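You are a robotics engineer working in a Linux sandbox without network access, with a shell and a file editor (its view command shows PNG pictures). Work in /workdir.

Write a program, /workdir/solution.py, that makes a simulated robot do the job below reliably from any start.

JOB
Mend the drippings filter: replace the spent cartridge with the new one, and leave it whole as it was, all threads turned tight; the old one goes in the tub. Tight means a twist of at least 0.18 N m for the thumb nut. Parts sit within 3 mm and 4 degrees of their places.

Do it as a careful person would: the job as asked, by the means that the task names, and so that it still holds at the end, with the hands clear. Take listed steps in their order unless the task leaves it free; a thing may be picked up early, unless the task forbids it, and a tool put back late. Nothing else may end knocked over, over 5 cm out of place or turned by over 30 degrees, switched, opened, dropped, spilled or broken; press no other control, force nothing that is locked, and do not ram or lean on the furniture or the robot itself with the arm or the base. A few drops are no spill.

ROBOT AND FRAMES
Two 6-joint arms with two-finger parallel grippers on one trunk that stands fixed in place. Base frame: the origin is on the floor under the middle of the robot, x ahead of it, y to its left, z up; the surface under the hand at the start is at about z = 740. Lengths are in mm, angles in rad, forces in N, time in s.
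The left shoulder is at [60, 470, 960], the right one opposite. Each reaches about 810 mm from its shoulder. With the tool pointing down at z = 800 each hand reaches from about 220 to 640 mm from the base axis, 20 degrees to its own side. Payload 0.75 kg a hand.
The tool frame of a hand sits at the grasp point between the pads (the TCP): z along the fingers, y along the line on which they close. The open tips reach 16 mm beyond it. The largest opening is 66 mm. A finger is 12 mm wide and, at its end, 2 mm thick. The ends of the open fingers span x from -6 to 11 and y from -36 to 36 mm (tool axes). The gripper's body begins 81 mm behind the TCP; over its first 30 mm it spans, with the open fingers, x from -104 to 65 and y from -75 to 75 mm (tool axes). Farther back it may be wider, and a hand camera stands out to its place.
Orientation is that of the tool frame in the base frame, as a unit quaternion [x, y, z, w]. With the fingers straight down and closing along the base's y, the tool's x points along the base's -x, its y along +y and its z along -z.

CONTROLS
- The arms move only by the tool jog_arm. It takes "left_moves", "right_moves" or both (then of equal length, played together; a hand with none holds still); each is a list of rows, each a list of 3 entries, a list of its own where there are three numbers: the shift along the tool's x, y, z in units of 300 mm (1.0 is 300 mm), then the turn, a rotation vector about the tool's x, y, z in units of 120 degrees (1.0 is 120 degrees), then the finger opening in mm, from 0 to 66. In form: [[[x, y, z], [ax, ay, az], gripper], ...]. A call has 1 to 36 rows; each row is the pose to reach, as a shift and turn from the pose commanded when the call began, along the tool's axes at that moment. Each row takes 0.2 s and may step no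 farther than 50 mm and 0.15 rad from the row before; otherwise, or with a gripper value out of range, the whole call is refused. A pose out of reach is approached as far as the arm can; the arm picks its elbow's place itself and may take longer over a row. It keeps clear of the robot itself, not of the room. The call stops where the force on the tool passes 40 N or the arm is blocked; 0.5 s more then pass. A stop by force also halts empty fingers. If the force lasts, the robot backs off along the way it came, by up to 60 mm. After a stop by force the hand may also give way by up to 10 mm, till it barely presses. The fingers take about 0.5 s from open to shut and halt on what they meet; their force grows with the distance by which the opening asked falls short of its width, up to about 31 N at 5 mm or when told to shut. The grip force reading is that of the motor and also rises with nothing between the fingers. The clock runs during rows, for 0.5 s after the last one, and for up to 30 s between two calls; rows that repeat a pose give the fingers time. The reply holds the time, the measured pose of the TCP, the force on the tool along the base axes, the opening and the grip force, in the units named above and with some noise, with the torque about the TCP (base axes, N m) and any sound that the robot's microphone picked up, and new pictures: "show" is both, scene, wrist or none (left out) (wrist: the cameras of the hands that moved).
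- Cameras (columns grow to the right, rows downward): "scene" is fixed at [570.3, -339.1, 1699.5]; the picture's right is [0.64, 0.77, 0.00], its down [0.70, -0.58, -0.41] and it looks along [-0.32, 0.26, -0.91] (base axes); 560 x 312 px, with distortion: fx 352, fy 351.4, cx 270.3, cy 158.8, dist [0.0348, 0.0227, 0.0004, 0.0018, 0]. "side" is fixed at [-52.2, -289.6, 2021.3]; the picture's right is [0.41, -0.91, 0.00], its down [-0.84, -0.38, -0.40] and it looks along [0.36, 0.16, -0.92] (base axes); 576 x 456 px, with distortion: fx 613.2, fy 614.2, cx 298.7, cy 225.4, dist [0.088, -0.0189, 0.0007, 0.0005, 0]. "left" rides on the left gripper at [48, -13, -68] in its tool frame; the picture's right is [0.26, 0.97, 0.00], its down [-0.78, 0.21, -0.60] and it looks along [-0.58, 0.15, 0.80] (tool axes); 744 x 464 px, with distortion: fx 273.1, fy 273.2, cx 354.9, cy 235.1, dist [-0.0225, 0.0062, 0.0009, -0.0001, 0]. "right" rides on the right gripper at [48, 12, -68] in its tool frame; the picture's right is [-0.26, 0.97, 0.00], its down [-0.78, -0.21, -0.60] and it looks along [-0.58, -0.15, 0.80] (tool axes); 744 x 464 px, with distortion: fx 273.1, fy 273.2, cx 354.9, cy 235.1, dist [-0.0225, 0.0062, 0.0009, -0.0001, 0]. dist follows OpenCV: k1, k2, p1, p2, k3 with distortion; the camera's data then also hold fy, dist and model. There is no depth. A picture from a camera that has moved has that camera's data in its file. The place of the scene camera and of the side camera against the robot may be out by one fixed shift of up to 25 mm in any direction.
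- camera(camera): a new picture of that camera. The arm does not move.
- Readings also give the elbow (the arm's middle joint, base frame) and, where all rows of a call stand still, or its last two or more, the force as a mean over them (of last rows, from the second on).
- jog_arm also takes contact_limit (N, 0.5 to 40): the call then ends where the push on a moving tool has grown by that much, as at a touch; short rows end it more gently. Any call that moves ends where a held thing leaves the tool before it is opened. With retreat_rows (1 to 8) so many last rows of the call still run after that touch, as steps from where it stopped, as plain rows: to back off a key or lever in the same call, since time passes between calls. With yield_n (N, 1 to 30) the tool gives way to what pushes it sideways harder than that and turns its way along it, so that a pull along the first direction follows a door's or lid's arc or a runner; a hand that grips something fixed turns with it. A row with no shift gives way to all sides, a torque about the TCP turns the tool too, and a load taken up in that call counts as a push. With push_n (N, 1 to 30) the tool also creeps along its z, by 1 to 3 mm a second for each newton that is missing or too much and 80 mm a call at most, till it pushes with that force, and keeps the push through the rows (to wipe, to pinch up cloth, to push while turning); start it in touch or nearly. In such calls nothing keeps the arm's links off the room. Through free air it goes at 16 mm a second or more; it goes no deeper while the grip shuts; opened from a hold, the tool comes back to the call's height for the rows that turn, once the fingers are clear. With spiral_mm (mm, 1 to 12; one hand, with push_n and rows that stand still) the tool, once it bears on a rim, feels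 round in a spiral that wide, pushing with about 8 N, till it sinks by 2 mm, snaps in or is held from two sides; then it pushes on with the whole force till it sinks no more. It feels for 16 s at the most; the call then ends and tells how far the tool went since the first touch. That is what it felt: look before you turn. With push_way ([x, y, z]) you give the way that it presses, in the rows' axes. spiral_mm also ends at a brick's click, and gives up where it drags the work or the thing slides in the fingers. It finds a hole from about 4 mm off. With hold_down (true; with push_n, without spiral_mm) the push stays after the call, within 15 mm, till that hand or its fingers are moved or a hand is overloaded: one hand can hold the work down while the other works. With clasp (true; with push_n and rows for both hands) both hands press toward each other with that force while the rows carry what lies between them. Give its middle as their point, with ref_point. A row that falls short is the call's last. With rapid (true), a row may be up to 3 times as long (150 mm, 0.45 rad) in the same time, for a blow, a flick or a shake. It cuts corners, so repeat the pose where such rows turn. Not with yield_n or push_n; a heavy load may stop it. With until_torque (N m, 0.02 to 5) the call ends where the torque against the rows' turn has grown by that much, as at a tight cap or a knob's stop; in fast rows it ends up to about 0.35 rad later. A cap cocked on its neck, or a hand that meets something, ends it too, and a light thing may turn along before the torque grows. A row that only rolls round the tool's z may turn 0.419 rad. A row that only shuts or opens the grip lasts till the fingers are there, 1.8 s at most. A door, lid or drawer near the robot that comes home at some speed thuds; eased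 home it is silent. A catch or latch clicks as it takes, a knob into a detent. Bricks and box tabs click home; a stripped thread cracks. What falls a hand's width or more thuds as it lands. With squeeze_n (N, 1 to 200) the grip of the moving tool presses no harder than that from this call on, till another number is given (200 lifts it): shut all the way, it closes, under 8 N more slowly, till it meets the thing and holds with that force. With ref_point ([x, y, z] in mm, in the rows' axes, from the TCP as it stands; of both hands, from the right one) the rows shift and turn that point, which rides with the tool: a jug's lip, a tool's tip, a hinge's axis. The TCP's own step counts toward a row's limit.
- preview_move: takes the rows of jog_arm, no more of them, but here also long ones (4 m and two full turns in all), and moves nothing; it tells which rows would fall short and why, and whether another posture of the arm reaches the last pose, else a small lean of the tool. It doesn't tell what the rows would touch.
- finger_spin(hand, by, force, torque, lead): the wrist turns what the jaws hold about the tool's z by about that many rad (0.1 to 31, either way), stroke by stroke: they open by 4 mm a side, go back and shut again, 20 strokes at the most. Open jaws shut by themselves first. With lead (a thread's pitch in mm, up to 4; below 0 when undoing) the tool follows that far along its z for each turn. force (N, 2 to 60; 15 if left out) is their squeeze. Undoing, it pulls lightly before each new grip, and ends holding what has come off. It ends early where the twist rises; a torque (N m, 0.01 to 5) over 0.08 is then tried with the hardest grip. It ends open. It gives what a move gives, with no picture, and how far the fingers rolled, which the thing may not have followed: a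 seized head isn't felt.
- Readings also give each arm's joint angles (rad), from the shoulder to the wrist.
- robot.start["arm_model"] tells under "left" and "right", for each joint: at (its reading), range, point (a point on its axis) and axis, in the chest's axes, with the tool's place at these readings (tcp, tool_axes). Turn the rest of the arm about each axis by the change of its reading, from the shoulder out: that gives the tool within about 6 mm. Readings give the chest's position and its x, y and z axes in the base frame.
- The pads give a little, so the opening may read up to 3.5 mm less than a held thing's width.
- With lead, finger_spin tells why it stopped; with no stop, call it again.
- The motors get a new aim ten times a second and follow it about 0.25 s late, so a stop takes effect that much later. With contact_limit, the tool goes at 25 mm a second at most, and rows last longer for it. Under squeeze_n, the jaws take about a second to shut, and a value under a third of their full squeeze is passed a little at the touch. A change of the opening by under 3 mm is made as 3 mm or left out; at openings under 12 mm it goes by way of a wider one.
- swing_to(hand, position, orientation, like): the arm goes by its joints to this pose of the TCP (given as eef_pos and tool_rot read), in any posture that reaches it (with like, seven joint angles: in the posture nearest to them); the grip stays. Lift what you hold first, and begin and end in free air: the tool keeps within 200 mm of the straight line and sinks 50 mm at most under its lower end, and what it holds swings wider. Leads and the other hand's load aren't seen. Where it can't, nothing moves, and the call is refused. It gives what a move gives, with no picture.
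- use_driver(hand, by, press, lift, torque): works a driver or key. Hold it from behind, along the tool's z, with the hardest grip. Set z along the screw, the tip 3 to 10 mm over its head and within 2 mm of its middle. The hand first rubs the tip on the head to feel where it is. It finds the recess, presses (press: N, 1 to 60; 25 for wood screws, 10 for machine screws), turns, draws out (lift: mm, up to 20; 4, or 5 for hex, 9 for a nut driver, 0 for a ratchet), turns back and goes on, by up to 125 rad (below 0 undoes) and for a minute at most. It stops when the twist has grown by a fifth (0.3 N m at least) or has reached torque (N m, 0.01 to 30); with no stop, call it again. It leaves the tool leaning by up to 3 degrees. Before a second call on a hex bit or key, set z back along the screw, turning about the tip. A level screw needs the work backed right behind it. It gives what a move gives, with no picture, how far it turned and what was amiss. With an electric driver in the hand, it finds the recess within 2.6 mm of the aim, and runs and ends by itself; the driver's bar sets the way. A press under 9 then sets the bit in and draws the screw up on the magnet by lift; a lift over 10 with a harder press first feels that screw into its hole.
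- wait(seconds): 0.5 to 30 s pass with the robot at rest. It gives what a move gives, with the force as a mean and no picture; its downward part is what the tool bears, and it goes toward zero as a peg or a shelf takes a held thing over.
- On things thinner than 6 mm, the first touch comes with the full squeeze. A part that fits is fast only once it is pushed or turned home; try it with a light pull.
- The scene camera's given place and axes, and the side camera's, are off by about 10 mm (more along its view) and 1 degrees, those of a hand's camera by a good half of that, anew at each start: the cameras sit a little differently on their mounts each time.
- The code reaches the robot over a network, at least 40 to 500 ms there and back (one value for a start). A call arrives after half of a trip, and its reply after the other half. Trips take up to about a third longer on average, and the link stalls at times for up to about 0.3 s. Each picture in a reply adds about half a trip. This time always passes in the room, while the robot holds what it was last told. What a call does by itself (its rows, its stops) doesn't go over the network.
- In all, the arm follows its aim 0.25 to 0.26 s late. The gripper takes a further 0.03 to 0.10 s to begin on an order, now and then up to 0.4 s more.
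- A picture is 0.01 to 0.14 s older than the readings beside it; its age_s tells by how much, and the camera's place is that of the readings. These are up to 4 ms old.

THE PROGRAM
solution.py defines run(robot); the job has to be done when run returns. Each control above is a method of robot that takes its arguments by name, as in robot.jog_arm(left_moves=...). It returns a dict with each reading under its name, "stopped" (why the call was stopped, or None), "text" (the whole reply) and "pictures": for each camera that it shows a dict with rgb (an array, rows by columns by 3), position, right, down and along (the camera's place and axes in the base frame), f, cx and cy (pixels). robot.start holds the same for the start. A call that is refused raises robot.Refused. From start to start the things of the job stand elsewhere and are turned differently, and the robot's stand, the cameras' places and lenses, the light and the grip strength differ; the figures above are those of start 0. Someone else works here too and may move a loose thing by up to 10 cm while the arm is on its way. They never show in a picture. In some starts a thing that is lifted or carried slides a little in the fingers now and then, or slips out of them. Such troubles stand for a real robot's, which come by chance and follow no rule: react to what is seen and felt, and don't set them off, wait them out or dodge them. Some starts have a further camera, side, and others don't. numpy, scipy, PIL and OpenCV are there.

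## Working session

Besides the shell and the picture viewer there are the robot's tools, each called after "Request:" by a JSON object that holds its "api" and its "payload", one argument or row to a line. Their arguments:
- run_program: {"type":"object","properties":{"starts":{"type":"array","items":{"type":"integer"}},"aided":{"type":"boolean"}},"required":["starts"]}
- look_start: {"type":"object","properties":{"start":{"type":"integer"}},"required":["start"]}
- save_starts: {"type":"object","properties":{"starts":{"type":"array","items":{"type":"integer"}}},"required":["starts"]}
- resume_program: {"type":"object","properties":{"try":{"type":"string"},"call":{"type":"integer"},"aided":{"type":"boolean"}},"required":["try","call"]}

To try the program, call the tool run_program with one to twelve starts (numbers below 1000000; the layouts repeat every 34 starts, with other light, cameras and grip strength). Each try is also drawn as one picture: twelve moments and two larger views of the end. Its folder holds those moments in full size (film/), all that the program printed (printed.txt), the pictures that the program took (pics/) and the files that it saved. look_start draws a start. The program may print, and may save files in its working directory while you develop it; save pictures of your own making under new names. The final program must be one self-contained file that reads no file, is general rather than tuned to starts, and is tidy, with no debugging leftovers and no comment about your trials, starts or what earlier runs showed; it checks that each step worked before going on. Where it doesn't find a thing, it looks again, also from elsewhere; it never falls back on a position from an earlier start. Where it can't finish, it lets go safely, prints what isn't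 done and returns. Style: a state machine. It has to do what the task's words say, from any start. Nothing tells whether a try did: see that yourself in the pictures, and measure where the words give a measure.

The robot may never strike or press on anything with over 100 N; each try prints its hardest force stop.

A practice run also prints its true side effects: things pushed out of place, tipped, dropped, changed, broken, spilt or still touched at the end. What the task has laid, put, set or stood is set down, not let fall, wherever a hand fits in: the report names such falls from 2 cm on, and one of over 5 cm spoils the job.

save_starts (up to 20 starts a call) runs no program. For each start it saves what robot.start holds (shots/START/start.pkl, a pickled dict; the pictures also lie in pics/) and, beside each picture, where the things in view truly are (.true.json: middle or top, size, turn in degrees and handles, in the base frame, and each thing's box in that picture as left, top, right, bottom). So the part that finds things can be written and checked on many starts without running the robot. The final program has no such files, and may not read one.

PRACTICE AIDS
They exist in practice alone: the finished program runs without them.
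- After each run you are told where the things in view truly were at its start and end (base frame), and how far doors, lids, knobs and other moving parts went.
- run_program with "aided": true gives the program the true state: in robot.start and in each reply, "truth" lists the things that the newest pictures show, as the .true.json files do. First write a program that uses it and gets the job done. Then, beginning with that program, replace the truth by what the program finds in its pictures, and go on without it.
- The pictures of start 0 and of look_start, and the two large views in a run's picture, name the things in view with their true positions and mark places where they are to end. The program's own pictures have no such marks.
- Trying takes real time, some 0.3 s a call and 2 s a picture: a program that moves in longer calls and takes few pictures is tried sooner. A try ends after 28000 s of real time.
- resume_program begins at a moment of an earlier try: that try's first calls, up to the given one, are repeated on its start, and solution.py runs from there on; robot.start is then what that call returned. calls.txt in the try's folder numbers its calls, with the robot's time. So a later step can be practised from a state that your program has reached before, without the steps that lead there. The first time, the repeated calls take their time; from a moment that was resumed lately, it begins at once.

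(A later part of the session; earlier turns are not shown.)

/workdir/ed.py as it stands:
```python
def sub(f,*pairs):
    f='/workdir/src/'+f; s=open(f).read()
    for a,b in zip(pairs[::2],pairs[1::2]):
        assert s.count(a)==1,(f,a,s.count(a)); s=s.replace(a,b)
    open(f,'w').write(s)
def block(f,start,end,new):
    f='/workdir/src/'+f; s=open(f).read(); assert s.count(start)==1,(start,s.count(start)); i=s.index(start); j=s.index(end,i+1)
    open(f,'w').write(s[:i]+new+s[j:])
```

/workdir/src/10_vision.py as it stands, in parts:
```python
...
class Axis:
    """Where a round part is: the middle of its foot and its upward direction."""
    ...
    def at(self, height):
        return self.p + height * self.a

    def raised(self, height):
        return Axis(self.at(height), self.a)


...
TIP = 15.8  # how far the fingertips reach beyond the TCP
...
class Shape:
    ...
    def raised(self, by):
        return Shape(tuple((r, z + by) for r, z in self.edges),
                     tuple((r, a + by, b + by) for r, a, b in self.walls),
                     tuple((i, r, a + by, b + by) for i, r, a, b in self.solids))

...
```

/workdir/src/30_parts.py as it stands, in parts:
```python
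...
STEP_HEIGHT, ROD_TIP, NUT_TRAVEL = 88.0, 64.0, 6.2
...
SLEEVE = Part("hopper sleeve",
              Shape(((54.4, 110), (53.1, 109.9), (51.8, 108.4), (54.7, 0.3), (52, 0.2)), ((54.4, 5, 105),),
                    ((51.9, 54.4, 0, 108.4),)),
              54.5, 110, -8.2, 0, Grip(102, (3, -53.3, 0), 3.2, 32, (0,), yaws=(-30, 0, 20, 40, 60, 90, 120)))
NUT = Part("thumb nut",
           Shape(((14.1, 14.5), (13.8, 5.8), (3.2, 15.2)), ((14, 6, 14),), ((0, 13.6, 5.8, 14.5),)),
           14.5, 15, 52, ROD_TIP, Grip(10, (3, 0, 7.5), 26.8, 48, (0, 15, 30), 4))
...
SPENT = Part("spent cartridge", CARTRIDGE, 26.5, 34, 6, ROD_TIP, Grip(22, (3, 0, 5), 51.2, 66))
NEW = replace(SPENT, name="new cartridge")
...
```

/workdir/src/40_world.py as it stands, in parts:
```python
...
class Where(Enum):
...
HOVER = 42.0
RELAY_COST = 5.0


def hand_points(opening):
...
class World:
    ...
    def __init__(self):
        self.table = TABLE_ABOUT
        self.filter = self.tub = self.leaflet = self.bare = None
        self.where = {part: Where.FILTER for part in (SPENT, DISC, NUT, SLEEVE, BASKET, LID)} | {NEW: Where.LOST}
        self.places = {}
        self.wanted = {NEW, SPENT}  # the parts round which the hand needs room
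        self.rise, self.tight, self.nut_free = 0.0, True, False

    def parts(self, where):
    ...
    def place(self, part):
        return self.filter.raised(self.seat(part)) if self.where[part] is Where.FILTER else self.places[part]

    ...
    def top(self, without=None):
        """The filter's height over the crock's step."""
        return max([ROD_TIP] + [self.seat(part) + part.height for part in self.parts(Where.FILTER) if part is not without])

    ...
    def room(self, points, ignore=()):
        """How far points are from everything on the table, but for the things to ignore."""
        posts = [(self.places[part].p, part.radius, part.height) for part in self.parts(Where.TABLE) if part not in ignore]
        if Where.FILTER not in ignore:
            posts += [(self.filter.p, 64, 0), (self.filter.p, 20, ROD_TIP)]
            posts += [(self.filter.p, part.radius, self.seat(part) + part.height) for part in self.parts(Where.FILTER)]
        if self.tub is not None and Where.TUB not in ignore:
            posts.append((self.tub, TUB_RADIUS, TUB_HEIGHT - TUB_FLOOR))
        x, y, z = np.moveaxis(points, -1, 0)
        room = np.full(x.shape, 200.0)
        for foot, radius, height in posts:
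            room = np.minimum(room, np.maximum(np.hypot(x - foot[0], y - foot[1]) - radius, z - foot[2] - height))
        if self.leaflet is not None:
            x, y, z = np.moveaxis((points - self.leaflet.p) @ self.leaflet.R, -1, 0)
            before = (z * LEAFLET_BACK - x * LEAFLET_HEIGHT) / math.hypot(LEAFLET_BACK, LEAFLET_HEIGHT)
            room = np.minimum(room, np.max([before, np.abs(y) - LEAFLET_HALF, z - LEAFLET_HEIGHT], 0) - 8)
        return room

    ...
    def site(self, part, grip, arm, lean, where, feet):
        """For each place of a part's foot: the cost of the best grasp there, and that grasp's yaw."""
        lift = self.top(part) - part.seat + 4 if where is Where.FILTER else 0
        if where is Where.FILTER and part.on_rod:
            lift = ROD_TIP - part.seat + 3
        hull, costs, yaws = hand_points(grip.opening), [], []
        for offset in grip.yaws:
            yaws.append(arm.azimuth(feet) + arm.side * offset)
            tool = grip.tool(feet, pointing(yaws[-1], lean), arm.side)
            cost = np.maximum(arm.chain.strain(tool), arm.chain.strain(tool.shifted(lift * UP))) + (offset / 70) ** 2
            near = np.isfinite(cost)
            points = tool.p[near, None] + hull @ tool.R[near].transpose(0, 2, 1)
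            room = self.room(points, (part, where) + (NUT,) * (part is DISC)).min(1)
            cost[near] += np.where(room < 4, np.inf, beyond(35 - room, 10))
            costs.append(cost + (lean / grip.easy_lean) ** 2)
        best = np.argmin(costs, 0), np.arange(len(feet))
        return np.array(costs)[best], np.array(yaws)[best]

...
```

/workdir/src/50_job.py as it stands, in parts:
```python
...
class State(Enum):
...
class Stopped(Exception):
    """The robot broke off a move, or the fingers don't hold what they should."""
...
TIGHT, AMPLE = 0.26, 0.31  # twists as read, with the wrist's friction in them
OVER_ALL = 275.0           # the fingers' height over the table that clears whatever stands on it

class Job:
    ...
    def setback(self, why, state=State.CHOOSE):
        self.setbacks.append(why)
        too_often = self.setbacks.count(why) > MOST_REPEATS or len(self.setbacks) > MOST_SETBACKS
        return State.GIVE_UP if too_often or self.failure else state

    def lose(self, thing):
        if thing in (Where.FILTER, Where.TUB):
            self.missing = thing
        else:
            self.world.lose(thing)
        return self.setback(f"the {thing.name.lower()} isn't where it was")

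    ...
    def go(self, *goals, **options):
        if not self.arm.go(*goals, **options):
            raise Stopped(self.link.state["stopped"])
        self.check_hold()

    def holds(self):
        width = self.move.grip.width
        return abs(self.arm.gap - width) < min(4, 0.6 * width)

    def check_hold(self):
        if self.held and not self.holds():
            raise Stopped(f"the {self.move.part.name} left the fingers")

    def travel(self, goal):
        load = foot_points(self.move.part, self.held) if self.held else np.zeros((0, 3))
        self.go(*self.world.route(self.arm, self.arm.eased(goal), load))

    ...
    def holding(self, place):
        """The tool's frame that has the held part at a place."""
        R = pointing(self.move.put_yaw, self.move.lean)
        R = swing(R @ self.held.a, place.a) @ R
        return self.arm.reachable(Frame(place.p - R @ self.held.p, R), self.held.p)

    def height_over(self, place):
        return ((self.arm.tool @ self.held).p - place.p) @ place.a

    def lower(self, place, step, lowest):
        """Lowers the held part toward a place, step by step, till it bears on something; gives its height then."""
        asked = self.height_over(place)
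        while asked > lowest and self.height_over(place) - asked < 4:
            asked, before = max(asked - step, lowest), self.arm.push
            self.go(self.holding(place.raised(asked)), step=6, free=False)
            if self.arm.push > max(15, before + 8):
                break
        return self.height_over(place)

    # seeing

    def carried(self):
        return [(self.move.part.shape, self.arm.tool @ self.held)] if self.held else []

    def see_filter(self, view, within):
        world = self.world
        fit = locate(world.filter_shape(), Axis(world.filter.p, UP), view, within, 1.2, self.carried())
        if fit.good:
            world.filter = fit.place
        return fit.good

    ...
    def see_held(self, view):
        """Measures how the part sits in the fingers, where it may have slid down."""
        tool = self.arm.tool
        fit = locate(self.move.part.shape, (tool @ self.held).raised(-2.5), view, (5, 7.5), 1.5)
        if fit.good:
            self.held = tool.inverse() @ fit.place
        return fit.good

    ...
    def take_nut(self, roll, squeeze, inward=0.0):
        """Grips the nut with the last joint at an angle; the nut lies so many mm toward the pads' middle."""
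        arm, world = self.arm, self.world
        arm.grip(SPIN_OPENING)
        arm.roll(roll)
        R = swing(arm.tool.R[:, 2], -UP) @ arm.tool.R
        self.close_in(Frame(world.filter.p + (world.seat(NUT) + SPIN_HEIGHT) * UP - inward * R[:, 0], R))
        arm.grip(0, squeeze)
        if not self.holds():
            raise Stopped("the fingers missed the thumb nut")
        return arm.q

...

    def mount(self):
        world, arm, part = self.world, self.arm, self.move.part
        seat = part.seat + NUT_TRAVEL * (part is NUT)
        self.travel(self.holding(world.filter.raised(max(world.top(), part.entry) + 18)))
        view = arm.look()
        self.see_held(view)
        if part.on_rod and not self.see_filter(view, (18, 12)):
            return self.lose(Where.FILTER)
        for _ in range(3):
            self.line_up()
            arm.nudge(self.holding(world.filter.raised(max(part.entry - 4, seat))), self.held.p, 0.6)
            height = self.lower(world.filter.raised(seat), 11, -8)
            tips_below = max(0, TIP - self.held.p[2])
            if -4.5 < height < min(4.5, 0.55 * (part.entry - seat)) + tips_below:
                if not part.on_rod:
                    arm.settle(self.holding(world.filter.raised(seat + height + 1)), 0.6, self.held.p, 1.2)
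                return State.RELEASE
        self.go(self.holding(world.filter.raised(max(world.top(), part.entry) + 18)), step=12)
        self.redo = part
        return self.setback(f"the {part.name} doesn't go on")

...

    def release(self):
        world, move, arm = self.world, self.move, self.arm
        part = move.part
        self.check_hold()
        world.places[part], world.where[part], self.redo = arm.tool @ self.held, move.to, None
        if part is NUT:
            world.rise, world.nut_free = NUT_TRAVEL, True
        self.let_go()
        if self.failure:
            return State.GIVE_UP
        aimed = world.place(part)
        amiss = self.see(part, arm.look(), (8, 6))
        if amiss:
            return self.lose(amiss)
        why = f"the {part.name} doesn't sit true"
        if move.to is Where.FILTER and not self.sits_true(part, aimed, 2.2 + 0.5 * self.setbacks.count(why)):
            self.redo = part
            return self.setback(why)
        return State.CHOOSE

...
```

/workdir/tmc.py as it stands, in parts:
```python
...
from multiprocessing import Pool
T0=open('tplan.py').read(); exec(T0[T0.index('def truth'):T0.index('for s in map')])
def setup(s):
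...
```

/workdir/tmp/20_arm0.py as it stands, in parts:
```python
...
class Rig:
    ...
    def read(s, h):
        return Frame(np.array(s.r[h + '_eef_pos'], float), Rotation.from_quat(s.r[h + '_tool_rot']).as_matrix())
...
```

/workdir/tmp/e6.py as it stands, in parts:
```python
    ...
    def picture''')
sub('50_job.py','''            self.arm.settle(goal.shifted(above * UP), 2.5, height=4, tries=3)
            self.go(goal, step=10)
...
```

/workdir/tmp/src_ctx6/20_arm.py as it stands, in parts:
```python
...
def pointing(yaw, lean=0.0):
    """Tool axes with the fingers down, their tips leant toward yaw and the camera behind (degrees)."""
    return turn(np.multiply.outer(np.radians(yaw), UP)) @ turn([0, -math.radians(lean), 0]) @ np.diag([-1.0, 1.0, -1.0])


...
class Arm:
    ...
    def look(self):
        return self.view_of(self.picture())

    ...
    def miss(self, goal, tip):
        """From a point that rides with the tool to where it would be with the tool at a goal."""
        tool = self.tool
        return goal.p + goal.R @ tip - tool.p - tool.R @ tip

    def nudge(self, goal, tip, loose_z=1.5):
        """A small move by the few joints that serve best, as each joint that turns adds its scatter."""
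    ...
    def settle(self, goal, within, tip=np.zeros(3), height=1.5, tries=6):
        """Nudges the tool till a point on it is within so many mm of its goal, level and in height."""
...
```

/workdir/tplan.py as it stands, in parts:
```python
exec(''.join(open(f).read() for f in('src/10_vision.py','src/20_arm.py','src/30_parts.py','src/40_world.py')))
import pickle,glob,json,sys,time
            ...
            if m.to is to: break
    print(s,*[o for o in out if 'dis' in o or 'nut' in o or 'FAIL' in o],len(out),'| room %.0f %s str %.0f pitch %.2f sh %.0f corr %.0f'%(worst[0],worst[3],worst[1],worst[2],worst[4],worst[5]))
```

```bash
cd /workdir; cat > /tmp/e3.py <<'E'
from ed import *
sub('40_world.py',
'''RELAY_COST = 5.0
''','''RELAY_COST = 5.0
BODY_FRONT, BODY_TOP = 174.0, 856.0  # the hand has to keep before or over the robot's own base
''',
'''        room = np.full(x.shape, 200.0)
''','''        room = np.minimum(np.maximum(x - BODY_FRONT, z - BODY_TOP), 200.0)
''',
'"""How far points are from everything on the table, but for the things to ignore."""','"""How far points are from the robot and from everything on the table, but for the things to ignore."""',
'''        self.wanted = {NEW, SPENT}  # the parts round which the hand needs room
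''','''        self.wanted = {NEW, SPENT}  # the parts round which the hand needs room
        self.failed = []            # part, arm, lean and yaw of each hold that didn't work
''',
'''            near = np.isfinite(cost)
''','''            cost += 3 * sum(np.abs(yaws[-1] - yaw) < 8 for *hold, yaw in self.failed if hold == [part, arm, lean])
            near = np.isfinite(cost)
''')
sub('50_job.py',
'''        if not self.holds():
            raise Stopped(f"the fingers missed the {part.name}")''','''        if not self.holds():
            world.failed.append([part, arm, move.lean, move.pick_yaw])
            raise Stopped(f"the fingers missed the {part.name}")''',
'''OVER_ALL = 275.0''','''CREEP = 0.6                # how far the wide parts shift toward the arm as they seat
OVER_ALL = 275.0''')
block('50_job.py','        asked = self.height_over(place)\n','    # seeing','''        asked = height = self.height_over(place)
        while asked > lowest:
            asked, before, last = max(asked - (step if height - asked < 4 else 4), lowest), self.arm.push, height
            self.go(self.holding(place.raised(asked)), step=6, free=False)
            height = self.height_over(place)
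            if self.arm.push > max(15, before + 8) or (height - asked >= 4 and last - height < 2):
                break
        return height

''')
block('50_job.py','    def mount(self):','    def release(self):','''    def guide(self, height):
        """The place at a height on the line along which the held part goes on."""
        outward = -pointing(self.move.put_yaw)[:, 0] * (0 if self.move.part.on_rod else CREEP)
        return Axis(self.world.filter.at(height) + outward, self.world.filter.a)

    def mount(self):
        world, move, arm = self.world, self.move, self.arm
        part = move.part
        seat, clear = part.seat + NUT_TRAVEL * (part is NUT), max(world.top(), part.entry) + 18
        self.travel(self.holding(self.guide(clear)))
        view = arm.look()
        self.see_held(view)
        if part.on_rod and not self.see_filter(view, (18, 12)):
            return self.lose(Where.FILTER)
        for _ in range(3):
            self.line_up()
            arm.nudge(self.holding(self.guide(max(part.entry - 4, seat))), self.held.p, 0.6)
            height = self.lower(self.guide(seat), 11, -8)
            tips_below = max(0, TIP - self.held.p[2])
            if -4.5 < height < min(4.5, 0.55 * (part.entry - seat)) + tips_below:
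                if not part.on_rod:
                    arm.settle(self.holding(self.guide(seat + height + 1)), 0.6, self.held.p, 1.2)
                return State.RELEASE
        self.go(self.holding(self.guide(clear)), step=12)
        self.redo = part
        world.failed.append([part, arm, move.lean, move.put_yaw])
        return self.setback(f"the {part.name} doesn't go on")

    def line_up(self):
        """Brings the held part just over what guides it, and onto the filter's axis."""
        arm, part = self.arm, self.move.part

        def goal():
            return self.holding(self.guide(part.entry + 4))

        self.go(goal(), step=12)
        for _ in range(3):
            arm.settle(goal(), 0.5, self.held.p, tries=4)
            self.check_hold()
            view = arm.look()
            self.see_held(view)
            if part.on_rod or part is SLEEVE:
                self.see_filter(view, (4, 4))
            if np.linalg.norm(arm.miss(goal(), self.held.p)[:2]) < 0.8:
                break

''')
s=open('tplan.py').read().replace("if 'dis' in o or 'nut' in o or","if 'new' in o or 'nut' in o or").replace(" corr %.0f'%(worst[0],worst[3],worst[1],worst[2],worst[4],worst[5])","'%(worst[0],worst[3],worst[1],worst[2],worst[4])")
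open('tplan.py','w').write(s)
E
python3 /tmp/e3.py; ./mk.sh; export OMP_NUM_THREADS=1 OPENBLAS_NUM_THREADS=1; (timeout 560 python3 tplan.py 29 27 1 16 14 18 19 26 | cut -c1-150) & (timeout 560 python3 tplan.py 0 4 5 9 10 12 13 24| cut -c1-150); wait
```

```text
1895 solution.py
29 nut:L0(424,456,740) new:L15 nut:L0 12 | room 11 with clamp disc str 590 pitch 0.64 sh 20
27 nut:L0(408,344,740) new:R15 nut:L0 12 | room 9 rest str 575 pitch 0.64 sh 25
1 nut:L0(440,408,740) new:L15 nut:L0 12 | room 11 with clamp disc str 590 pitch 0.57 sh 16
16 nut:L0(472,456,740) new:L15 nut:L0 12 | room 11 with clamp disc str 568 pitch 0.63 sh 16
14 nut:L0(328,456,740) new:R15 nut:L0 12 | room 9 rest str 582 pitch 0.48 sh 26
18 nut:L0(296,-40,740) new:L30 nut:L0 12 | room 11 with clamp disc str 586 pitch 0.69 sh 12
19 nut:R0(472,-456,740) new:R0 nut:R0 12 | room 11 with clamp disc str 569 pitch 0.71 sh 21
26 nut:R0(296,8,740) new:R30 nut:R0 12 | room 11 with clamp disc str 590 pitch 0.50 sh 11
0 nut:L0(616,456,740) new:R15 nut:L0 12 | room 9 rest str 588 pitch 0.46 sh 16
4 nut:R0(312,-456,740) new:L15 nut:R0 12 | room 9 rest str 566 pitch 0.50 sh 22
5 nut:R0(456,-120,740) new:L15 nut:R0 12 | room 9 rest str 576 pitch 0.82 sh 21
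9 nut:L0(552,456,740) new:L30 nut:L0 13 | room 11 with clamp disc str 573 pitch 0.60 sh 13
10 nut:L0(584,360,740) new:R15(440,-24,740) new:L15 nut:L0 14 | room 11 with clamp disc str 588 pitch 0.73 sh 8
12 nut:L0(472,456,740) new:R0(296,-24,740) new:L0 nut:L0 13 | room 11 with clamp disc str 581 pitch 0.71 sh 11
13 nut:L0(296,232,740) new:R15 nut:L0 12 | room 9 rest str 570 pitch 0.65 sh 17
24 nut:R0(472,-456,740) new:R15 nut:R0 12 | room 11 with clamp disc str 578 pitch 0.75 sh 17
```

```bash
cd /workdir; ls; cat mk.sh; wc -l src/*; ls runs | tail -40
```

```text
__pycache__
base.py
bx.py
bx.sh
dev.py
dv.py
ed.py
ex.py
fake.py
fin.py
fing.py
fing2.py
geo.py
lg.sh
mk.sh
mont.py
moved.py
pics
rs.sh
runs
shots
solution.py
src
start0
t1.py
t10.py
t11.py
t12.py
t13.py
t14.py
t15.py
t16.py
t17.py
t18.py
t19.py
t2.py
t20.py
t21.py
t22.py
t23.py
t24.py
t3.py
t4.py
t5.py
t6.py
t7.py
t8.py
t9.py
tight.py
tmc.py
tmp
tplan.py
x1.py
x2.py
x3.py
x4.py
#!/bin/bash
cd /workdir; cat src/[1-5]*.py > solution.py; [ "$1" = final ] || cat src/90_dev.py >> solution.py; python3 -m py_compile solution.py && wc -l solution.py
  444 src/10_vision.py
  386 src/20_arm.py
  172 src/30_parts.py
  215 src/40_world.py
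  593 src/50_job.py
   85 src/90_dev.py
 1895 total
026_start1
026_start10
026_start2
026_start3
026_start4
026_start6
026_start8
026_start9
027_start3
028_start3
029_start1
029_start2
029_start26
029_start3
029_start33
029_start9
030_start3
031_start11
031_start13
031_start14
031_start15
031_start17
031_start18
031_start19
031_start21
031_start22
031_start24
032_start19
033_start33
034_start16
034_start20
034_start23
034_start25
034_start27
034_start28
034_start29
034_start30
034_start31
034_start32
035_start29
```

```bash
cd /workdir; cat src/50_job.py
```

```text
# ------------------------------------------------------------------ the job

class State(Enum):
    SURVEY = auto()
    CHOOSE = auto()
    SEARCH = auto()
    APPROACH = auto()
    UNSCREW = auto()
    GRASP = auto()
    SET_DOWN = auto()
    MOUNT = auto()
    RELEASE = auto()
    TIGHTEN = auto()
    RECOVER = auto()
    FINISH = auto()
    GIVE_UP = auto()
    DONE = auto()


class Stopped(Exception):
    """The robot broke off a move, or the fingers don't hold what they should."""


ASSEMBLY = (NEW, DISC, NUT, SLEEVE, BASKET, LID)
MOST_SETBACKS, MOST_REPEATS = 30, 5
STROKE, THREAD_PITCH, SPIN_HEIGHT, SPIN_OPENING = 2.6, 1.0, 18.5, 42
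SLIPPING_SQUEEZE, FULL_SQUEEZE = 16, 200
TIGHT, AMPLE = 0.26, 0.31  # twists as read, with the wrist's friction in them
CREEP = 0.6                # how far the wide parts shift toward the arm as they seat
OVER_ALL = 275.0           # the fingers' height over the table that clears whatever stands on it


class Job:
    """The state machine. Each state is a method that returns the next state."""

    def __init__(self, robot):
        self.link = Link(robot)
        self.arms = [Arm(self.link, name) for name in ("left", "right")]
        self.world = World()
        self.arm = None       # the arm that is out over the table
        self.move = None      # the carry under way
        self.held = None      # the carried part's place in the tool's frame
        self.missing = None   # the filter or the tub, while it isn't where it was
        self.redo = None      # a part that has to come off the filter again
        self.setbacks = []
        self.failure = None   # why the job is being given up

    def run(self):
        state = State.SURVEY
        while state is not State.DONE:
            state = self.step(state)

    def step(self, state):
        try:
            return getattr(self, state.name.lower())()
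        except (Stopped, self.link.robot.Refused) as trouble:
            return self.setback(str(trouble), State.RECOVER)

    def setback(self, why, state=State.CHOOSE):
        self.setbacks.append(why)
        too_often = self.setbacks.count(why) > MOST_REPEATS or len(self.setbacks) > MOST_SETBACKS
        return State.GIVE_UP if too_often or self.failure else state

    def lose(self, thing):
        if thing in (Where.FILTER, Where.TUB):
            self.missing = thing
        else:
            self.world.lose(thing)
        return self.setback(f"the {thing.name.lower()} isn't where it was")

    # moving

    def go(self, *goals, **options):
        if not self.arm.go(*goals, **options):
            raise Stopped(self.link.state["stopped"])
        self.check_hold()

    def holds(self):
        width = self.move.grip.width
        return abs(self.arm.gap - width) < min(4, 0.6 * width)

    def check_hold(self):
        if self.held and not self.holds():
            raise Stopped(f"the {self.move.part.name} left the fingers")

    def travel(self, goal):
        load = foot_points(self.move.part, self.held) if self.held else np.zeros((0, 3))
        self.go(*self.world.route(self.arm, self.arm.eased(goal), load))

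    def rise(self, by, step=20):
        self.go(self.arm.eased(self.arm.tool.shifted(by * UP)), step=step)

    def close_in(self, goal):
        """Brings the open fingers down round a part, from right over it."""
        arm = self.arm
        above = arm.tool.p[2] - goal.p[2]
        if above > 5:
            arm.settle(arm.reachable(goal.shifted(above * UP)), 2.5, height=4, tries=3)
            self.go(arm.reachable(goal), step=10)
        arm.settle(arm.reachable(goal), 0.9, tries=3)

    def use(self, arm):
        """Gives the table to one arm, or to none."""
        if self.arm is not None and self.arm is not arm:
            self.arm.opening = 66
            self.travel(self.arm.rest)
        self.arm = arm

    def let_go(self):
        """Opens the fingers and draws them straight up."""
        self.arm.relax()
        self.arm.grip(self.move.grip.opening)
        self.held = None
        self.rise(HOVER)

    def grasping(self, place, yaw):
        """The tool's frame that takes the part at a place."""
        grasp = self.move.grip.tool(np.zeros(3), pointing(yaw, self.move.lean), self.arm.side)
        return Frame(place.p, swing(UP, place.a)) @ grasp

    def holding(self, place):
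        """The tool's frame that has the held part at a place."""
        R = pointing(self.move.put_yaw, self.move.lean)
        R = swing(R @ self.held.a, place.a) @ R
        return self.arm.reachable(Frame(place.p - R @ self.held.p, R), self.held.p)

    def height_over(self, place):
        return ((self.arm.tool @ self.held).p - place.p) @ place.a

    def lower(self, place, step, lowest):
        """Lowers the held part toward a place, step by step, till it bears on something; gives its height then."""
        asked = height = self.height_over(place)
        while asked > lowest:
            asked, before, last = max(asked - (step if height - asked < 4 else 4), lowest), self.arm.push, height
            self.go(self.holding(place.raised(asked)), step=6, free=False)
            height = self.height_over(place)
            if self.arm.push > max(15, before + 8) or (height - asked >= 4 and last - height < 2):
                break
        return height

    # seeing

    def carried(self):
        return [(self.move.part.shape, self.arm.tool @ self.held)] if self.held else []

    def see_filter(self, view, within):
        world = self.world
        fit = locate(world.filter_shape(), Axis(world.filter.p, UP), view, within, 1.2, self.carried())
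        if fit.good:
            world.filter = fit.place
        return fit.good

    def see(self, part, view, within):
        """Finds a part anew near its known place, and gives what is amiss: the part, the filter under it, or nothing."""
        world = self.world
        mounted = world.where[part] is Where.FILTER
        if mounted and not self.see_filter(view, within):
            return Where.FILTER
        expected = world.place(part) if mounted else Axis(world.place(part).p, UP)
        fit = locate(part.shape, expected, view, (3, 2.5) if mounted else within, 1.2, world.hiding(part) + self.carried())
        if not fit.good:
            return part
        world.places[part] = fit.place
        if part is NUT and mounted:
            world.rise = (fit.place.p - world.filter.p) @ world.filter.a - NUT.seat
        return None

    def see_held(self, view):
        """Measures how the part sits in the fingers, where it may have slid down."""
        tool = self.arm.tool
        fit = locate(self.move.part.shape, (tool @ self.held).raised(-2.5), view, (5, 7.5), 1.5)
        if fit.good:
            self.held = tool.inverse() @ fit.place
        return fit.good

    def spot(self, shape, views, levels, others, taken):
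        """Where the views agree on a shape that stands on one of the levels, away from the places that are taken."""
        fits = [fit for view in views for level in levels for fit in scan(shape, view, level, others)
                if fit.sure and all(np.linalg.norm((fit.place.p - foot)[:2]) > 25 for foot in taken)]
        votes = [sum(other.share - 0.4 for other in fits if np.linalg.norm(other.place.p - fit.place.p) < 20)
                 + fit.count / 1e4 for fit in fits]
        return fits[np.argmax(votes)].place if fits else None

    def spot_part(self, part, views):
        world = self.world
        under = [NUT] * (part is DISC)
        taken = [world.places[other].p for other in world.parts(Where.TABLE) + world.parts(Where.TUB) if other not in under]
        levels = [world.table] + [world.table + other.height for other in under]
        place = self.spot(part.shape, views, levels, world.hiding(), taken + [world.filter.p])
        if place:
            in_tub = world.tub is not None and np.linalg.norm(place.p - world.tub) < 55
            world.where[part], world.places[part] = Where.TUB if in_tub else Where.TABLE, place
        return bool(place)

    # SURVEY: the cameras' mounts, the arms' errors, and what is where

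    def survey(self):
        world, shots, sightings = self.world, [], []

        def shoot(frame):
            self.go(frame)
            shots.append((self.arm, self.arm.q, self.arm.look()))
            return shots[-1][2]

        for self.arm in self.arms:
            self.go(self.arm.rest)
        for self.arm in self.arms:
            self.calibrate()
            for frame in self.arm.overviews():
                view = shoot(frame)
                world.filter = world.filter or find_whole_filter(view)
                if world.filter:
                    break
            self.go(self.arm.rest)
        for self.arm in self.arms if world.filter else ():
            for yaw, lean, far in ((35, 15, 200), (0, 0, 160), (-35, 15, 200)):
                frame = self.arm.lookout(world.filter.p + (LID.entry + 10) * UP, yaw, lean, far)
                step = frame and find_whole_filter(shoot(frame))
                if step:
                    world.filter = step
                    sightings.append((self.arm, self.arm.q, self.arm.tool.inverse() @ step))
            self.go(self.arm.rest)
        self.arm = None
        if not sightings:
            world.filter = None
            return self.setback("the filter wasn't found", State.SURVEY)
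        world.filter = fit_joint_errors(self.arms, sightings)
        for arm, q, view in shots:
            view.frame = arm.true_tool(q, arm.errors) @ arm.mount
        views = [view for _, _, view in shots]
        world.table = world.filter.p[2] - STEP_HEIGHT
        world.bare = find_bare_table(views, world.table)
        world.leaflet = find_leaflet(views, world.table)
        world.tub = find_tub(views, world.table, world.hiding())
        self.missing = Where.TUB if world.tub is None else None
        self.spot_part(NEW, views)
        return State.CHOOSE

    def calibrate(self):
        arm = self.arm
        for yaw in (25, 0, 50):
            self.go(Frame(np.array([270, 290 * arm.side, 1090.0]), pointing(-yaw * arm.side)))
            shots = [(arm.grip(opening), arm.picture()) for opening in (44, 66)]
            arm.mount, share = find_mount(NOMINAL_MOUNT[arm.name], [(picture, gap) for gap, picture in shots[::-1]])
            if share > 0.8:
                break

    # CHOOSE: the next part, and how to carry it

    def next_step(self):
        world = self.world
        if self.held and (self.missing or self.redo or self.failure):
            return self.move.part, Where.TABLE
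        if self.redo and world.where[self.redo] is Where.FILTER:
            return self.redo, Where.TABLE
        if world.where[SPENT] is Where.FILTER:
            part = self.move.part if self.held else max(world.parts(Where.FILTER), key=lambda part: part.seat + part.height)
            return part, Where.TUB if part is SPENT else Where.TABLE
        if world.where[SPENT] is not Where.TUB:
            return SPENT, Where.TUB
        for part in ASSEMBLY:
            if world.where[part] is not Where.FILTER or (part is NUT and not world.tight):
                return part, Where.FILTER
        return None, None

    def choose(self):
        world = self.world
        if world.bare is None:
            return State.SURVEY
        if not self.held and (self.missing or world.parts(Where.LOST)):
            return State.SEARCH
        part, to = self.next_step()
        if part is None:
            return State.FINISH
        move = world.plan(part, to, self.arms, self.move)
        if move is None:
            move = None if self.held else world.make_room(part, to, self.arms, self.move)
            if self.setback(f"the {part.name} is out of reach") is State.GIVE_UP or move is None:
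                return State.GIVE_UP
        self.move = move
        return self.put_state() if self.held else State.APPROACH

    def put_state(self):
        return State.MOUNT if self.move.to is Where.FILTER else State.SET_DOWN

    # SEARCH: for what has been moved or dropped, first round its last place and then all over the table

    def search(self):
        world = self.world
        thing = self.missing or world.parts(Where.LOST)[0]
        views = []
        for arm, frame in self.lookouts(world.last_seen(thing)):
            if self.arm is not None and self.arm.tool.p[2] < world.table + OVER_ALL - 10:
                self.rise(world.table + OVER_ALL - self.arm.tool.p[2], step=35)
            self.use(arm)
            arm.opening = 66
            frame = frame.shifted(max(0, world.table + OVER_ALL - frame.p[2]) * UP)
            self.travel(frame.shifted(world.headroom(arm, frame, np.zeros((0, 3))) * UP))
            views.append(arm.look())
            if len(views) > 1 and self.recognise(thing, views[-3:]):
                return State.CHOOSE
        return self.setback(f"the {thing.name.lower()} wasn't found")

    def lookouts(self, point):
        arms = self.arms if point is None else sorted(self.arms, key=lambda arm: np.linalg.norm(point - arm.chain.shoulder))
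        for arm in arms:
            near = [arm.lookout(point, yaw, 0, 380) for yaw in (25, -25, 0) if point is not None]
            for frame in near + arm.overviews():
                if frame:
                    yield arm, frame

    def recognise(self, thing, views):
        world = self.world
        if thing is Where.TUB:
            tub = find_tub(views, world.table, world.hiding())
            world.tub, self.missing = (world.tub, thing) if tub is None else (tub, None)
            return tub is not None
        if thing is Where.FILTER:
            place = self.spot(world.filter_shape(), views, [world.table + STEP_HEIGHT], (), ())
            world.filter, self.missing = (place, None) if place else (world.filter, thing)
            return bool(place)
        if self.spot_part(thing, views):
            return True
        seat = world.filter.raised(world.seat(thing))
        if any(locate(thing.shape, seat, view, (8, 5), 1.2, world.hiding()).sure for view in views):
            world.where[thing] = Where.FILTER
        return world.where[thing] is Where.FILTER

    # APPROACH: the open fingers come down round the part, guided by the hand's camera

    def approach(self):
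        world, move = self.world, self.move
        part, arm = move.part, move.arm
        self.use(arm)
        arm.opening = move.grip.opening
        if move.to is Where.FILTER and not part.on_rod:
            self.travel(self.grasping(world.filter.raised(part.entry + 25), move.put_yaw))
            if not self.see_filter(arm.look(), (18, 12)):
                return self.lose(Where.FILTER)
        self.travel(self.grasping(world.place(part), move.pick_yaw).shifted(HOVER * UP))
        amiss = self.see(part, arm.look(), (20, 12))
        if not amiss:
            self.go(arm.reachable(self.grasping(world.places[part].raised(16), move.pick_yaw)), step=15)
            amiss = self.see(part, arm.look(), (5, 5))
        if amiss:
            return self.lose(amiss)
        if world.grip(part) != move.grip:
            return self.setback(f"the {part.name} lies otherwise than it did")
        if part is NUT and world.where[NUT] is Where.FILTER:
            if move.to is Where.FILTER:
                return State.TIGHTEN
            if not world.nut_free:
                return State.UNSCREW
        return State.GRASP

    # UNSCREW and TIGHTEN: strokes of the last joint, with the nut pressed down so that the crock stays put

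    def take_nut(self, roll, squeeze, inward=0.0):
        """Grips the nut with the last joint at an angle; the nut lies so many mm toward the pads' middle."""
        arm, world = self.arm, self.world
        arm.grip(SPIN_OPENING)
        arm.roll(roll)
        R = swing(arm.tool.R[:, 2], -UP) @ arm.tool.R
        self.close_in(Frame(world.filter.p + (world.seat(NUT) + SPIN_HEIGHT) * UP - inward * R[:, 0], R))
        arm.grip(0, squeeze)
        if not self.holds():
            raise Stopped("the fingers missed the thumb nut")
        return arm.q

    def count_turn(self, turned):
        self.world.rise = np.clip(self.world.rise + turned * THREAD_PITCH / (2 * np.pi), 0, NUT_TRAVEL)

    def ease_nut(self):
        """After a stroke: checks where the crock stands, and takes the strain out of the joints."""
        self.see_filter(self.arm.look(), (8, 3))
        self.arm.relax()

    def leave_nut(self):
        self.arm.grip(NUT.grip.opening)
        self.arm.roll(0)
        self.rise(HOVER / 2)

    def unscrew(self):
        arm, world = self.arm, self.world
        for _ in range(math.ceil((NUT_TRAVEL - world.rise + 1.2) / THREAD_PITCH * np.pi / STROKE)):
            arm.press(self.take_nut(-STROKE, FULL_SQUEEZE), 7)
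            if world.rise < 1.5:
                arm.roll(0.6 - STROKE, 0.1)
            world.tight = False
            arm.roll(STROKE)
            self.count_turn(2 * STROKE)
            self.ease_nut()
        self.leave_nut()
        world.nut_free = True
        return State.APPROACH

    def tighten(self):
        arm, world = self.arm, self.world
        world.nut_free = resists = False
        while world.rise > (1.5 if resists else 0):
            arm.press(self.take_nut(STROKE, SLIPPING_SQUEEZE), 6)
            resists = arm.roll(-STROKE, 0.41 if world.rise > 1.5 else 0.25, until_torque=0.1)["stopped"]
            self.count_turn(min(arm.rolled - STROKE, -1.5))
            self.ease_nut()
        drawn_up = any(self.draw_up(roll) for roll in (STROKE, STROKE - 0.8, STROKE))
        self.leave_nut()
        amiss = self.see(NUT, arm.look(), (8, 5))
        if amiss:
            return self.lose(amiss)
        world.tight = drawn_up and world.rise < 2
        if not world.tight and world.rise > 3.5:
            self.redo = NUT
        return State.CHOOSE if world.tight else self.setback("the thumb nut doesn't come tight")

    def draw_up(self, roll):
        """Turns the seated nut on in small steps, but not for long where the pads slip; True if it came tight."""
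        arm, twists, twist, most, steps = self.arm, [0.0, 0.0], 0.0, 0.0, 14
        arm.press(self.take_nut(roll, FULL_SQUEEZE, 1.0), 9)
        lowest = self.world.filter.p[2] + NUT.seat + SPIN_HEIGHT - 5
        while steps and most < AMPLE and arm.rolled > -STROKE and arm.tool.p[2] > lowest:
            arm.roll(arm.rolled - (0.15 if twist < 0.13 and twists[-1] < 0.17 else 0.05), 0.05, pause=3)
            twists.append(arm.reading("ft_torque")[2])
            twist = np.mean(twists[-3:])
            most = max(most, twist)
            steps -= most > 0.2
        self.ease_nut()
        return most >= TIGHT

    # GRASP: take hold, and lift the part clear

    def grasp(self):
        world, move, arm = self.world, self.move, self.arm
        part = move.part
        place, mounted = world.places[part], world.where[part] is Where.FILTER
        self.close_in(self.grasping(place, move.pick_yaw))
        arm.grip(0)
        if not self.holds():
            world.failed.append([part, arm, move.lean, move.pick_yaw])
            raise Stopped(f"the fingers missed the {part.name}")
        tool = arm.tool
        lift = (ROD_TIP if part.on_rod else world.top(part)) - world.seat(part) + 10 if mounted else 25
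        if part is NUT and mounted:
            self.go(arm.reachable(tool.shifted(8 * place.a)), step=6, free=False)
            if (arm.tool.p - tool.p) @ place.a < 4:
                world.nut_free = False
                raise Stopped("the thumb nut is still on its thread")
        self.held = tool.inverse() @ place
        world.where[part] = Where.HAND
        self.go(arm.reachable(tool.shifted(lift * place.a), self.held.p), step=12)
        self.see_held(arm.look())
        return self.put_state()

    # SET_DOWN, MOUNT and RELEASE

    def set_down(self):
        world, move = self.world, self.move
        spot = Axis(move.foot, UP)
        on_nut = move.to is Where.TABLE and spot.p[2] > world.table + NUT.height / 2
        over = self.holding(spot.raised(60 if move.to is Where.TUB else 45 if on_nut else 25))
        self.travel(over.shifted(-25 * on_nut * over.R[:, 0]))
        view = self.arm.look()
        self.see_held(view)
        if move.to is Where.TUB and not shows_tub(view, move.foot, self.carried()):
            return self.lose(Where.TUB)
        if on_nut:
            if self.see(NUT, view, (20, 8)):
                return self.lose(NUT)
            spot = Axis(world.places[NUT].at(NUT.height), UP)
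            self.go(self.holding(spot.raised(20)), step=15)
            self.arm.settle(self.holding(spot.raised(8)), 1.5, self.held.p, 3, tries=3)
        else:
            self.go(self.holding(spot.raised(8)), step=15)
        self.lower(spot, 5, -28)
        return State.RELEASE

    def guide(self, height):
        """The place at a height on the line along which the held part goes on."""
        outward = -pointing(self.move.put_yaw)[:, 0] * (0 if self.move.part.on_rod else CREEP)
        return Axis(self.world.filter.at(height) + outward, self.world.filter.a)

    def mount(self):
        world, move, arm = self.world, self.move, self.arm
        part = move.part
        seat, clear = part.seat + NUT_TRAVEL * (part is NUT), max(world.top(), part.entry) + 18
        self.travel(self.holding(self.guide(clear)))
        view = arm.look()
        self.see_held(view)
        if part.on_rod and not self.see_filter(view, (18, 12)):
            return self.lose(Where.FILTER)
        for _ in range(3):
            self.line_up()
            arm.nudge(self.holding(self.guide(max(part.entry - 4, seat))), self.held.p, 0.6)
            height = self.lower(self.guide(seat), 11, -8)
            tips_below = max(0, TIP - self.held.p[2])
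            if -4.5 < height < min(4.5, 0.55 * (part.entry - seat)) + tips_below:
                if not part.on_rod:
                    arm.settle(self.holding(self.guide(seat + height + 1)), 0.6, self.held.p, 1.2)
                return State.RELEASE
        self.go(self.holding(self.guide(clear)), step=12)
        self.redo = part
        world.failed.append([part, arm, move.lean, move.put_yaw])
        return self.setback(f"the {part.name} doesn't go on")

    def line_up(self):
        """Brings the held part just over what guides it, and onto the filter's axis."""
        arm, part = self.arm, self.move.part

        def goal():
            return self.holding(self.guide(part.entry + 4))

        self.go(goal(), step=12)
        for _ in range(3):
            arm.settle(goal(), 0.5, self.held.p, tries=4)
            self.check_hold()
            view = arm.look()
            self.see_held(view)
            if part.on_rod or part is SLEEVE:
                self.see_filter(view, (4, 4))
            if np.linalg.norm(arm.miss(goal(), self.held.p)[:2]) < 0.8:
                break

    def release(self):
        world, move, arm = self.world, self.move, self.arm
        part = move.part
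        self.check_hold()
        world.places[part], world.where[part], self.redo = arm.tool @ self.held, move.to, None
        if part is NUT:
            world.rise, world.nut_free = NUT_TRAVEL, True
        self.let_go()
        if self.failure:
            return State.GIVE_UP
        aimed = world.place(part)
        amiss = self.see(part, arm.look(), (8, 6))
        if amiss:
            return self.lose(amiss)
        why = f"the {part.name} doesn't sit true"
        if move.to is Where.FILTER and not self.sits_true(part, aimed, 2.2 + 0.5 * self.setbacks.count(why)):
            self.redo = part
            return self.setback(why)
        return State.CHOOSE

    def sits_true(self, part, aimed, within):
        """Whether a part that has been put on is seen on the filter's axis, upright and down on its seat."""
        seen, guided = self.world.places[part], min(part.entry - part.seat, part.height)
        off = seen.at(guided) - (self.world.place(part) if part.on_rod else aimed).at(guided)
        centred = math.hypot(*off[:2]) < (2 * within if part.on_rod else within)
        return centred and abs(off[2]) < within + 1 and degrees_between(seen.a, UP) < within + 1

    # RECOVER, FINISH and GIVE_UP

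    def recover(self):
        arm, world = self.arm, self.world
        if self.move is None or arm is None:
            return State.CHOOSE
        if self.held:
            arm.grip(0)
            if self.holds():
                self.rise(20)
                return State.CHOOSE
            world.places[self.move.part] = arm.tool @ self.held
            world.lose(self.move.part)
        self.let_go()
        return State.CHOOSE

    def finish(self):
        self.use(None)
        print("The new cartridge is in, the filter is whole and tight, and the spent one is in the tub.")
        return State.DONE

    def give_up(self):
        world, first = self.world, self.failure is None
        self.failure = self.failure or self.setbacks[-1]
        if first and self.held and self.holds():
            return State.CHOOSE
        try:
            if self.held and self.holds():
                self.lower(Axis(np.r_[(self.arm.tool @ self.held).p[:2], world.table], UP), 8, -10)
            if self.move and self.arm:
                self.let_go()
                self.use(None)
        except (Stopped, self.link.robot.Refused) as trouble:
            print(f"The hand couldn't be drawn back: {trouble}.")
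        undone = ["the spent cartridge isn't in the tub"] * (world.where[SPENT] is not Where.TUB)
        undone += [f"the {part.name} isn't on the filter" for part in ASSEMBLY if world.where[part] is not Where.FILTER]
        undone += ["the thumb nut isn't tight"] * (not world.tight)
        print(f"Given up, as {self.failure}. Not done: {'; '.join(undone) or 'the last check'}.")
        return State.DONE


def run(robot):
    Job(robot).run()
```

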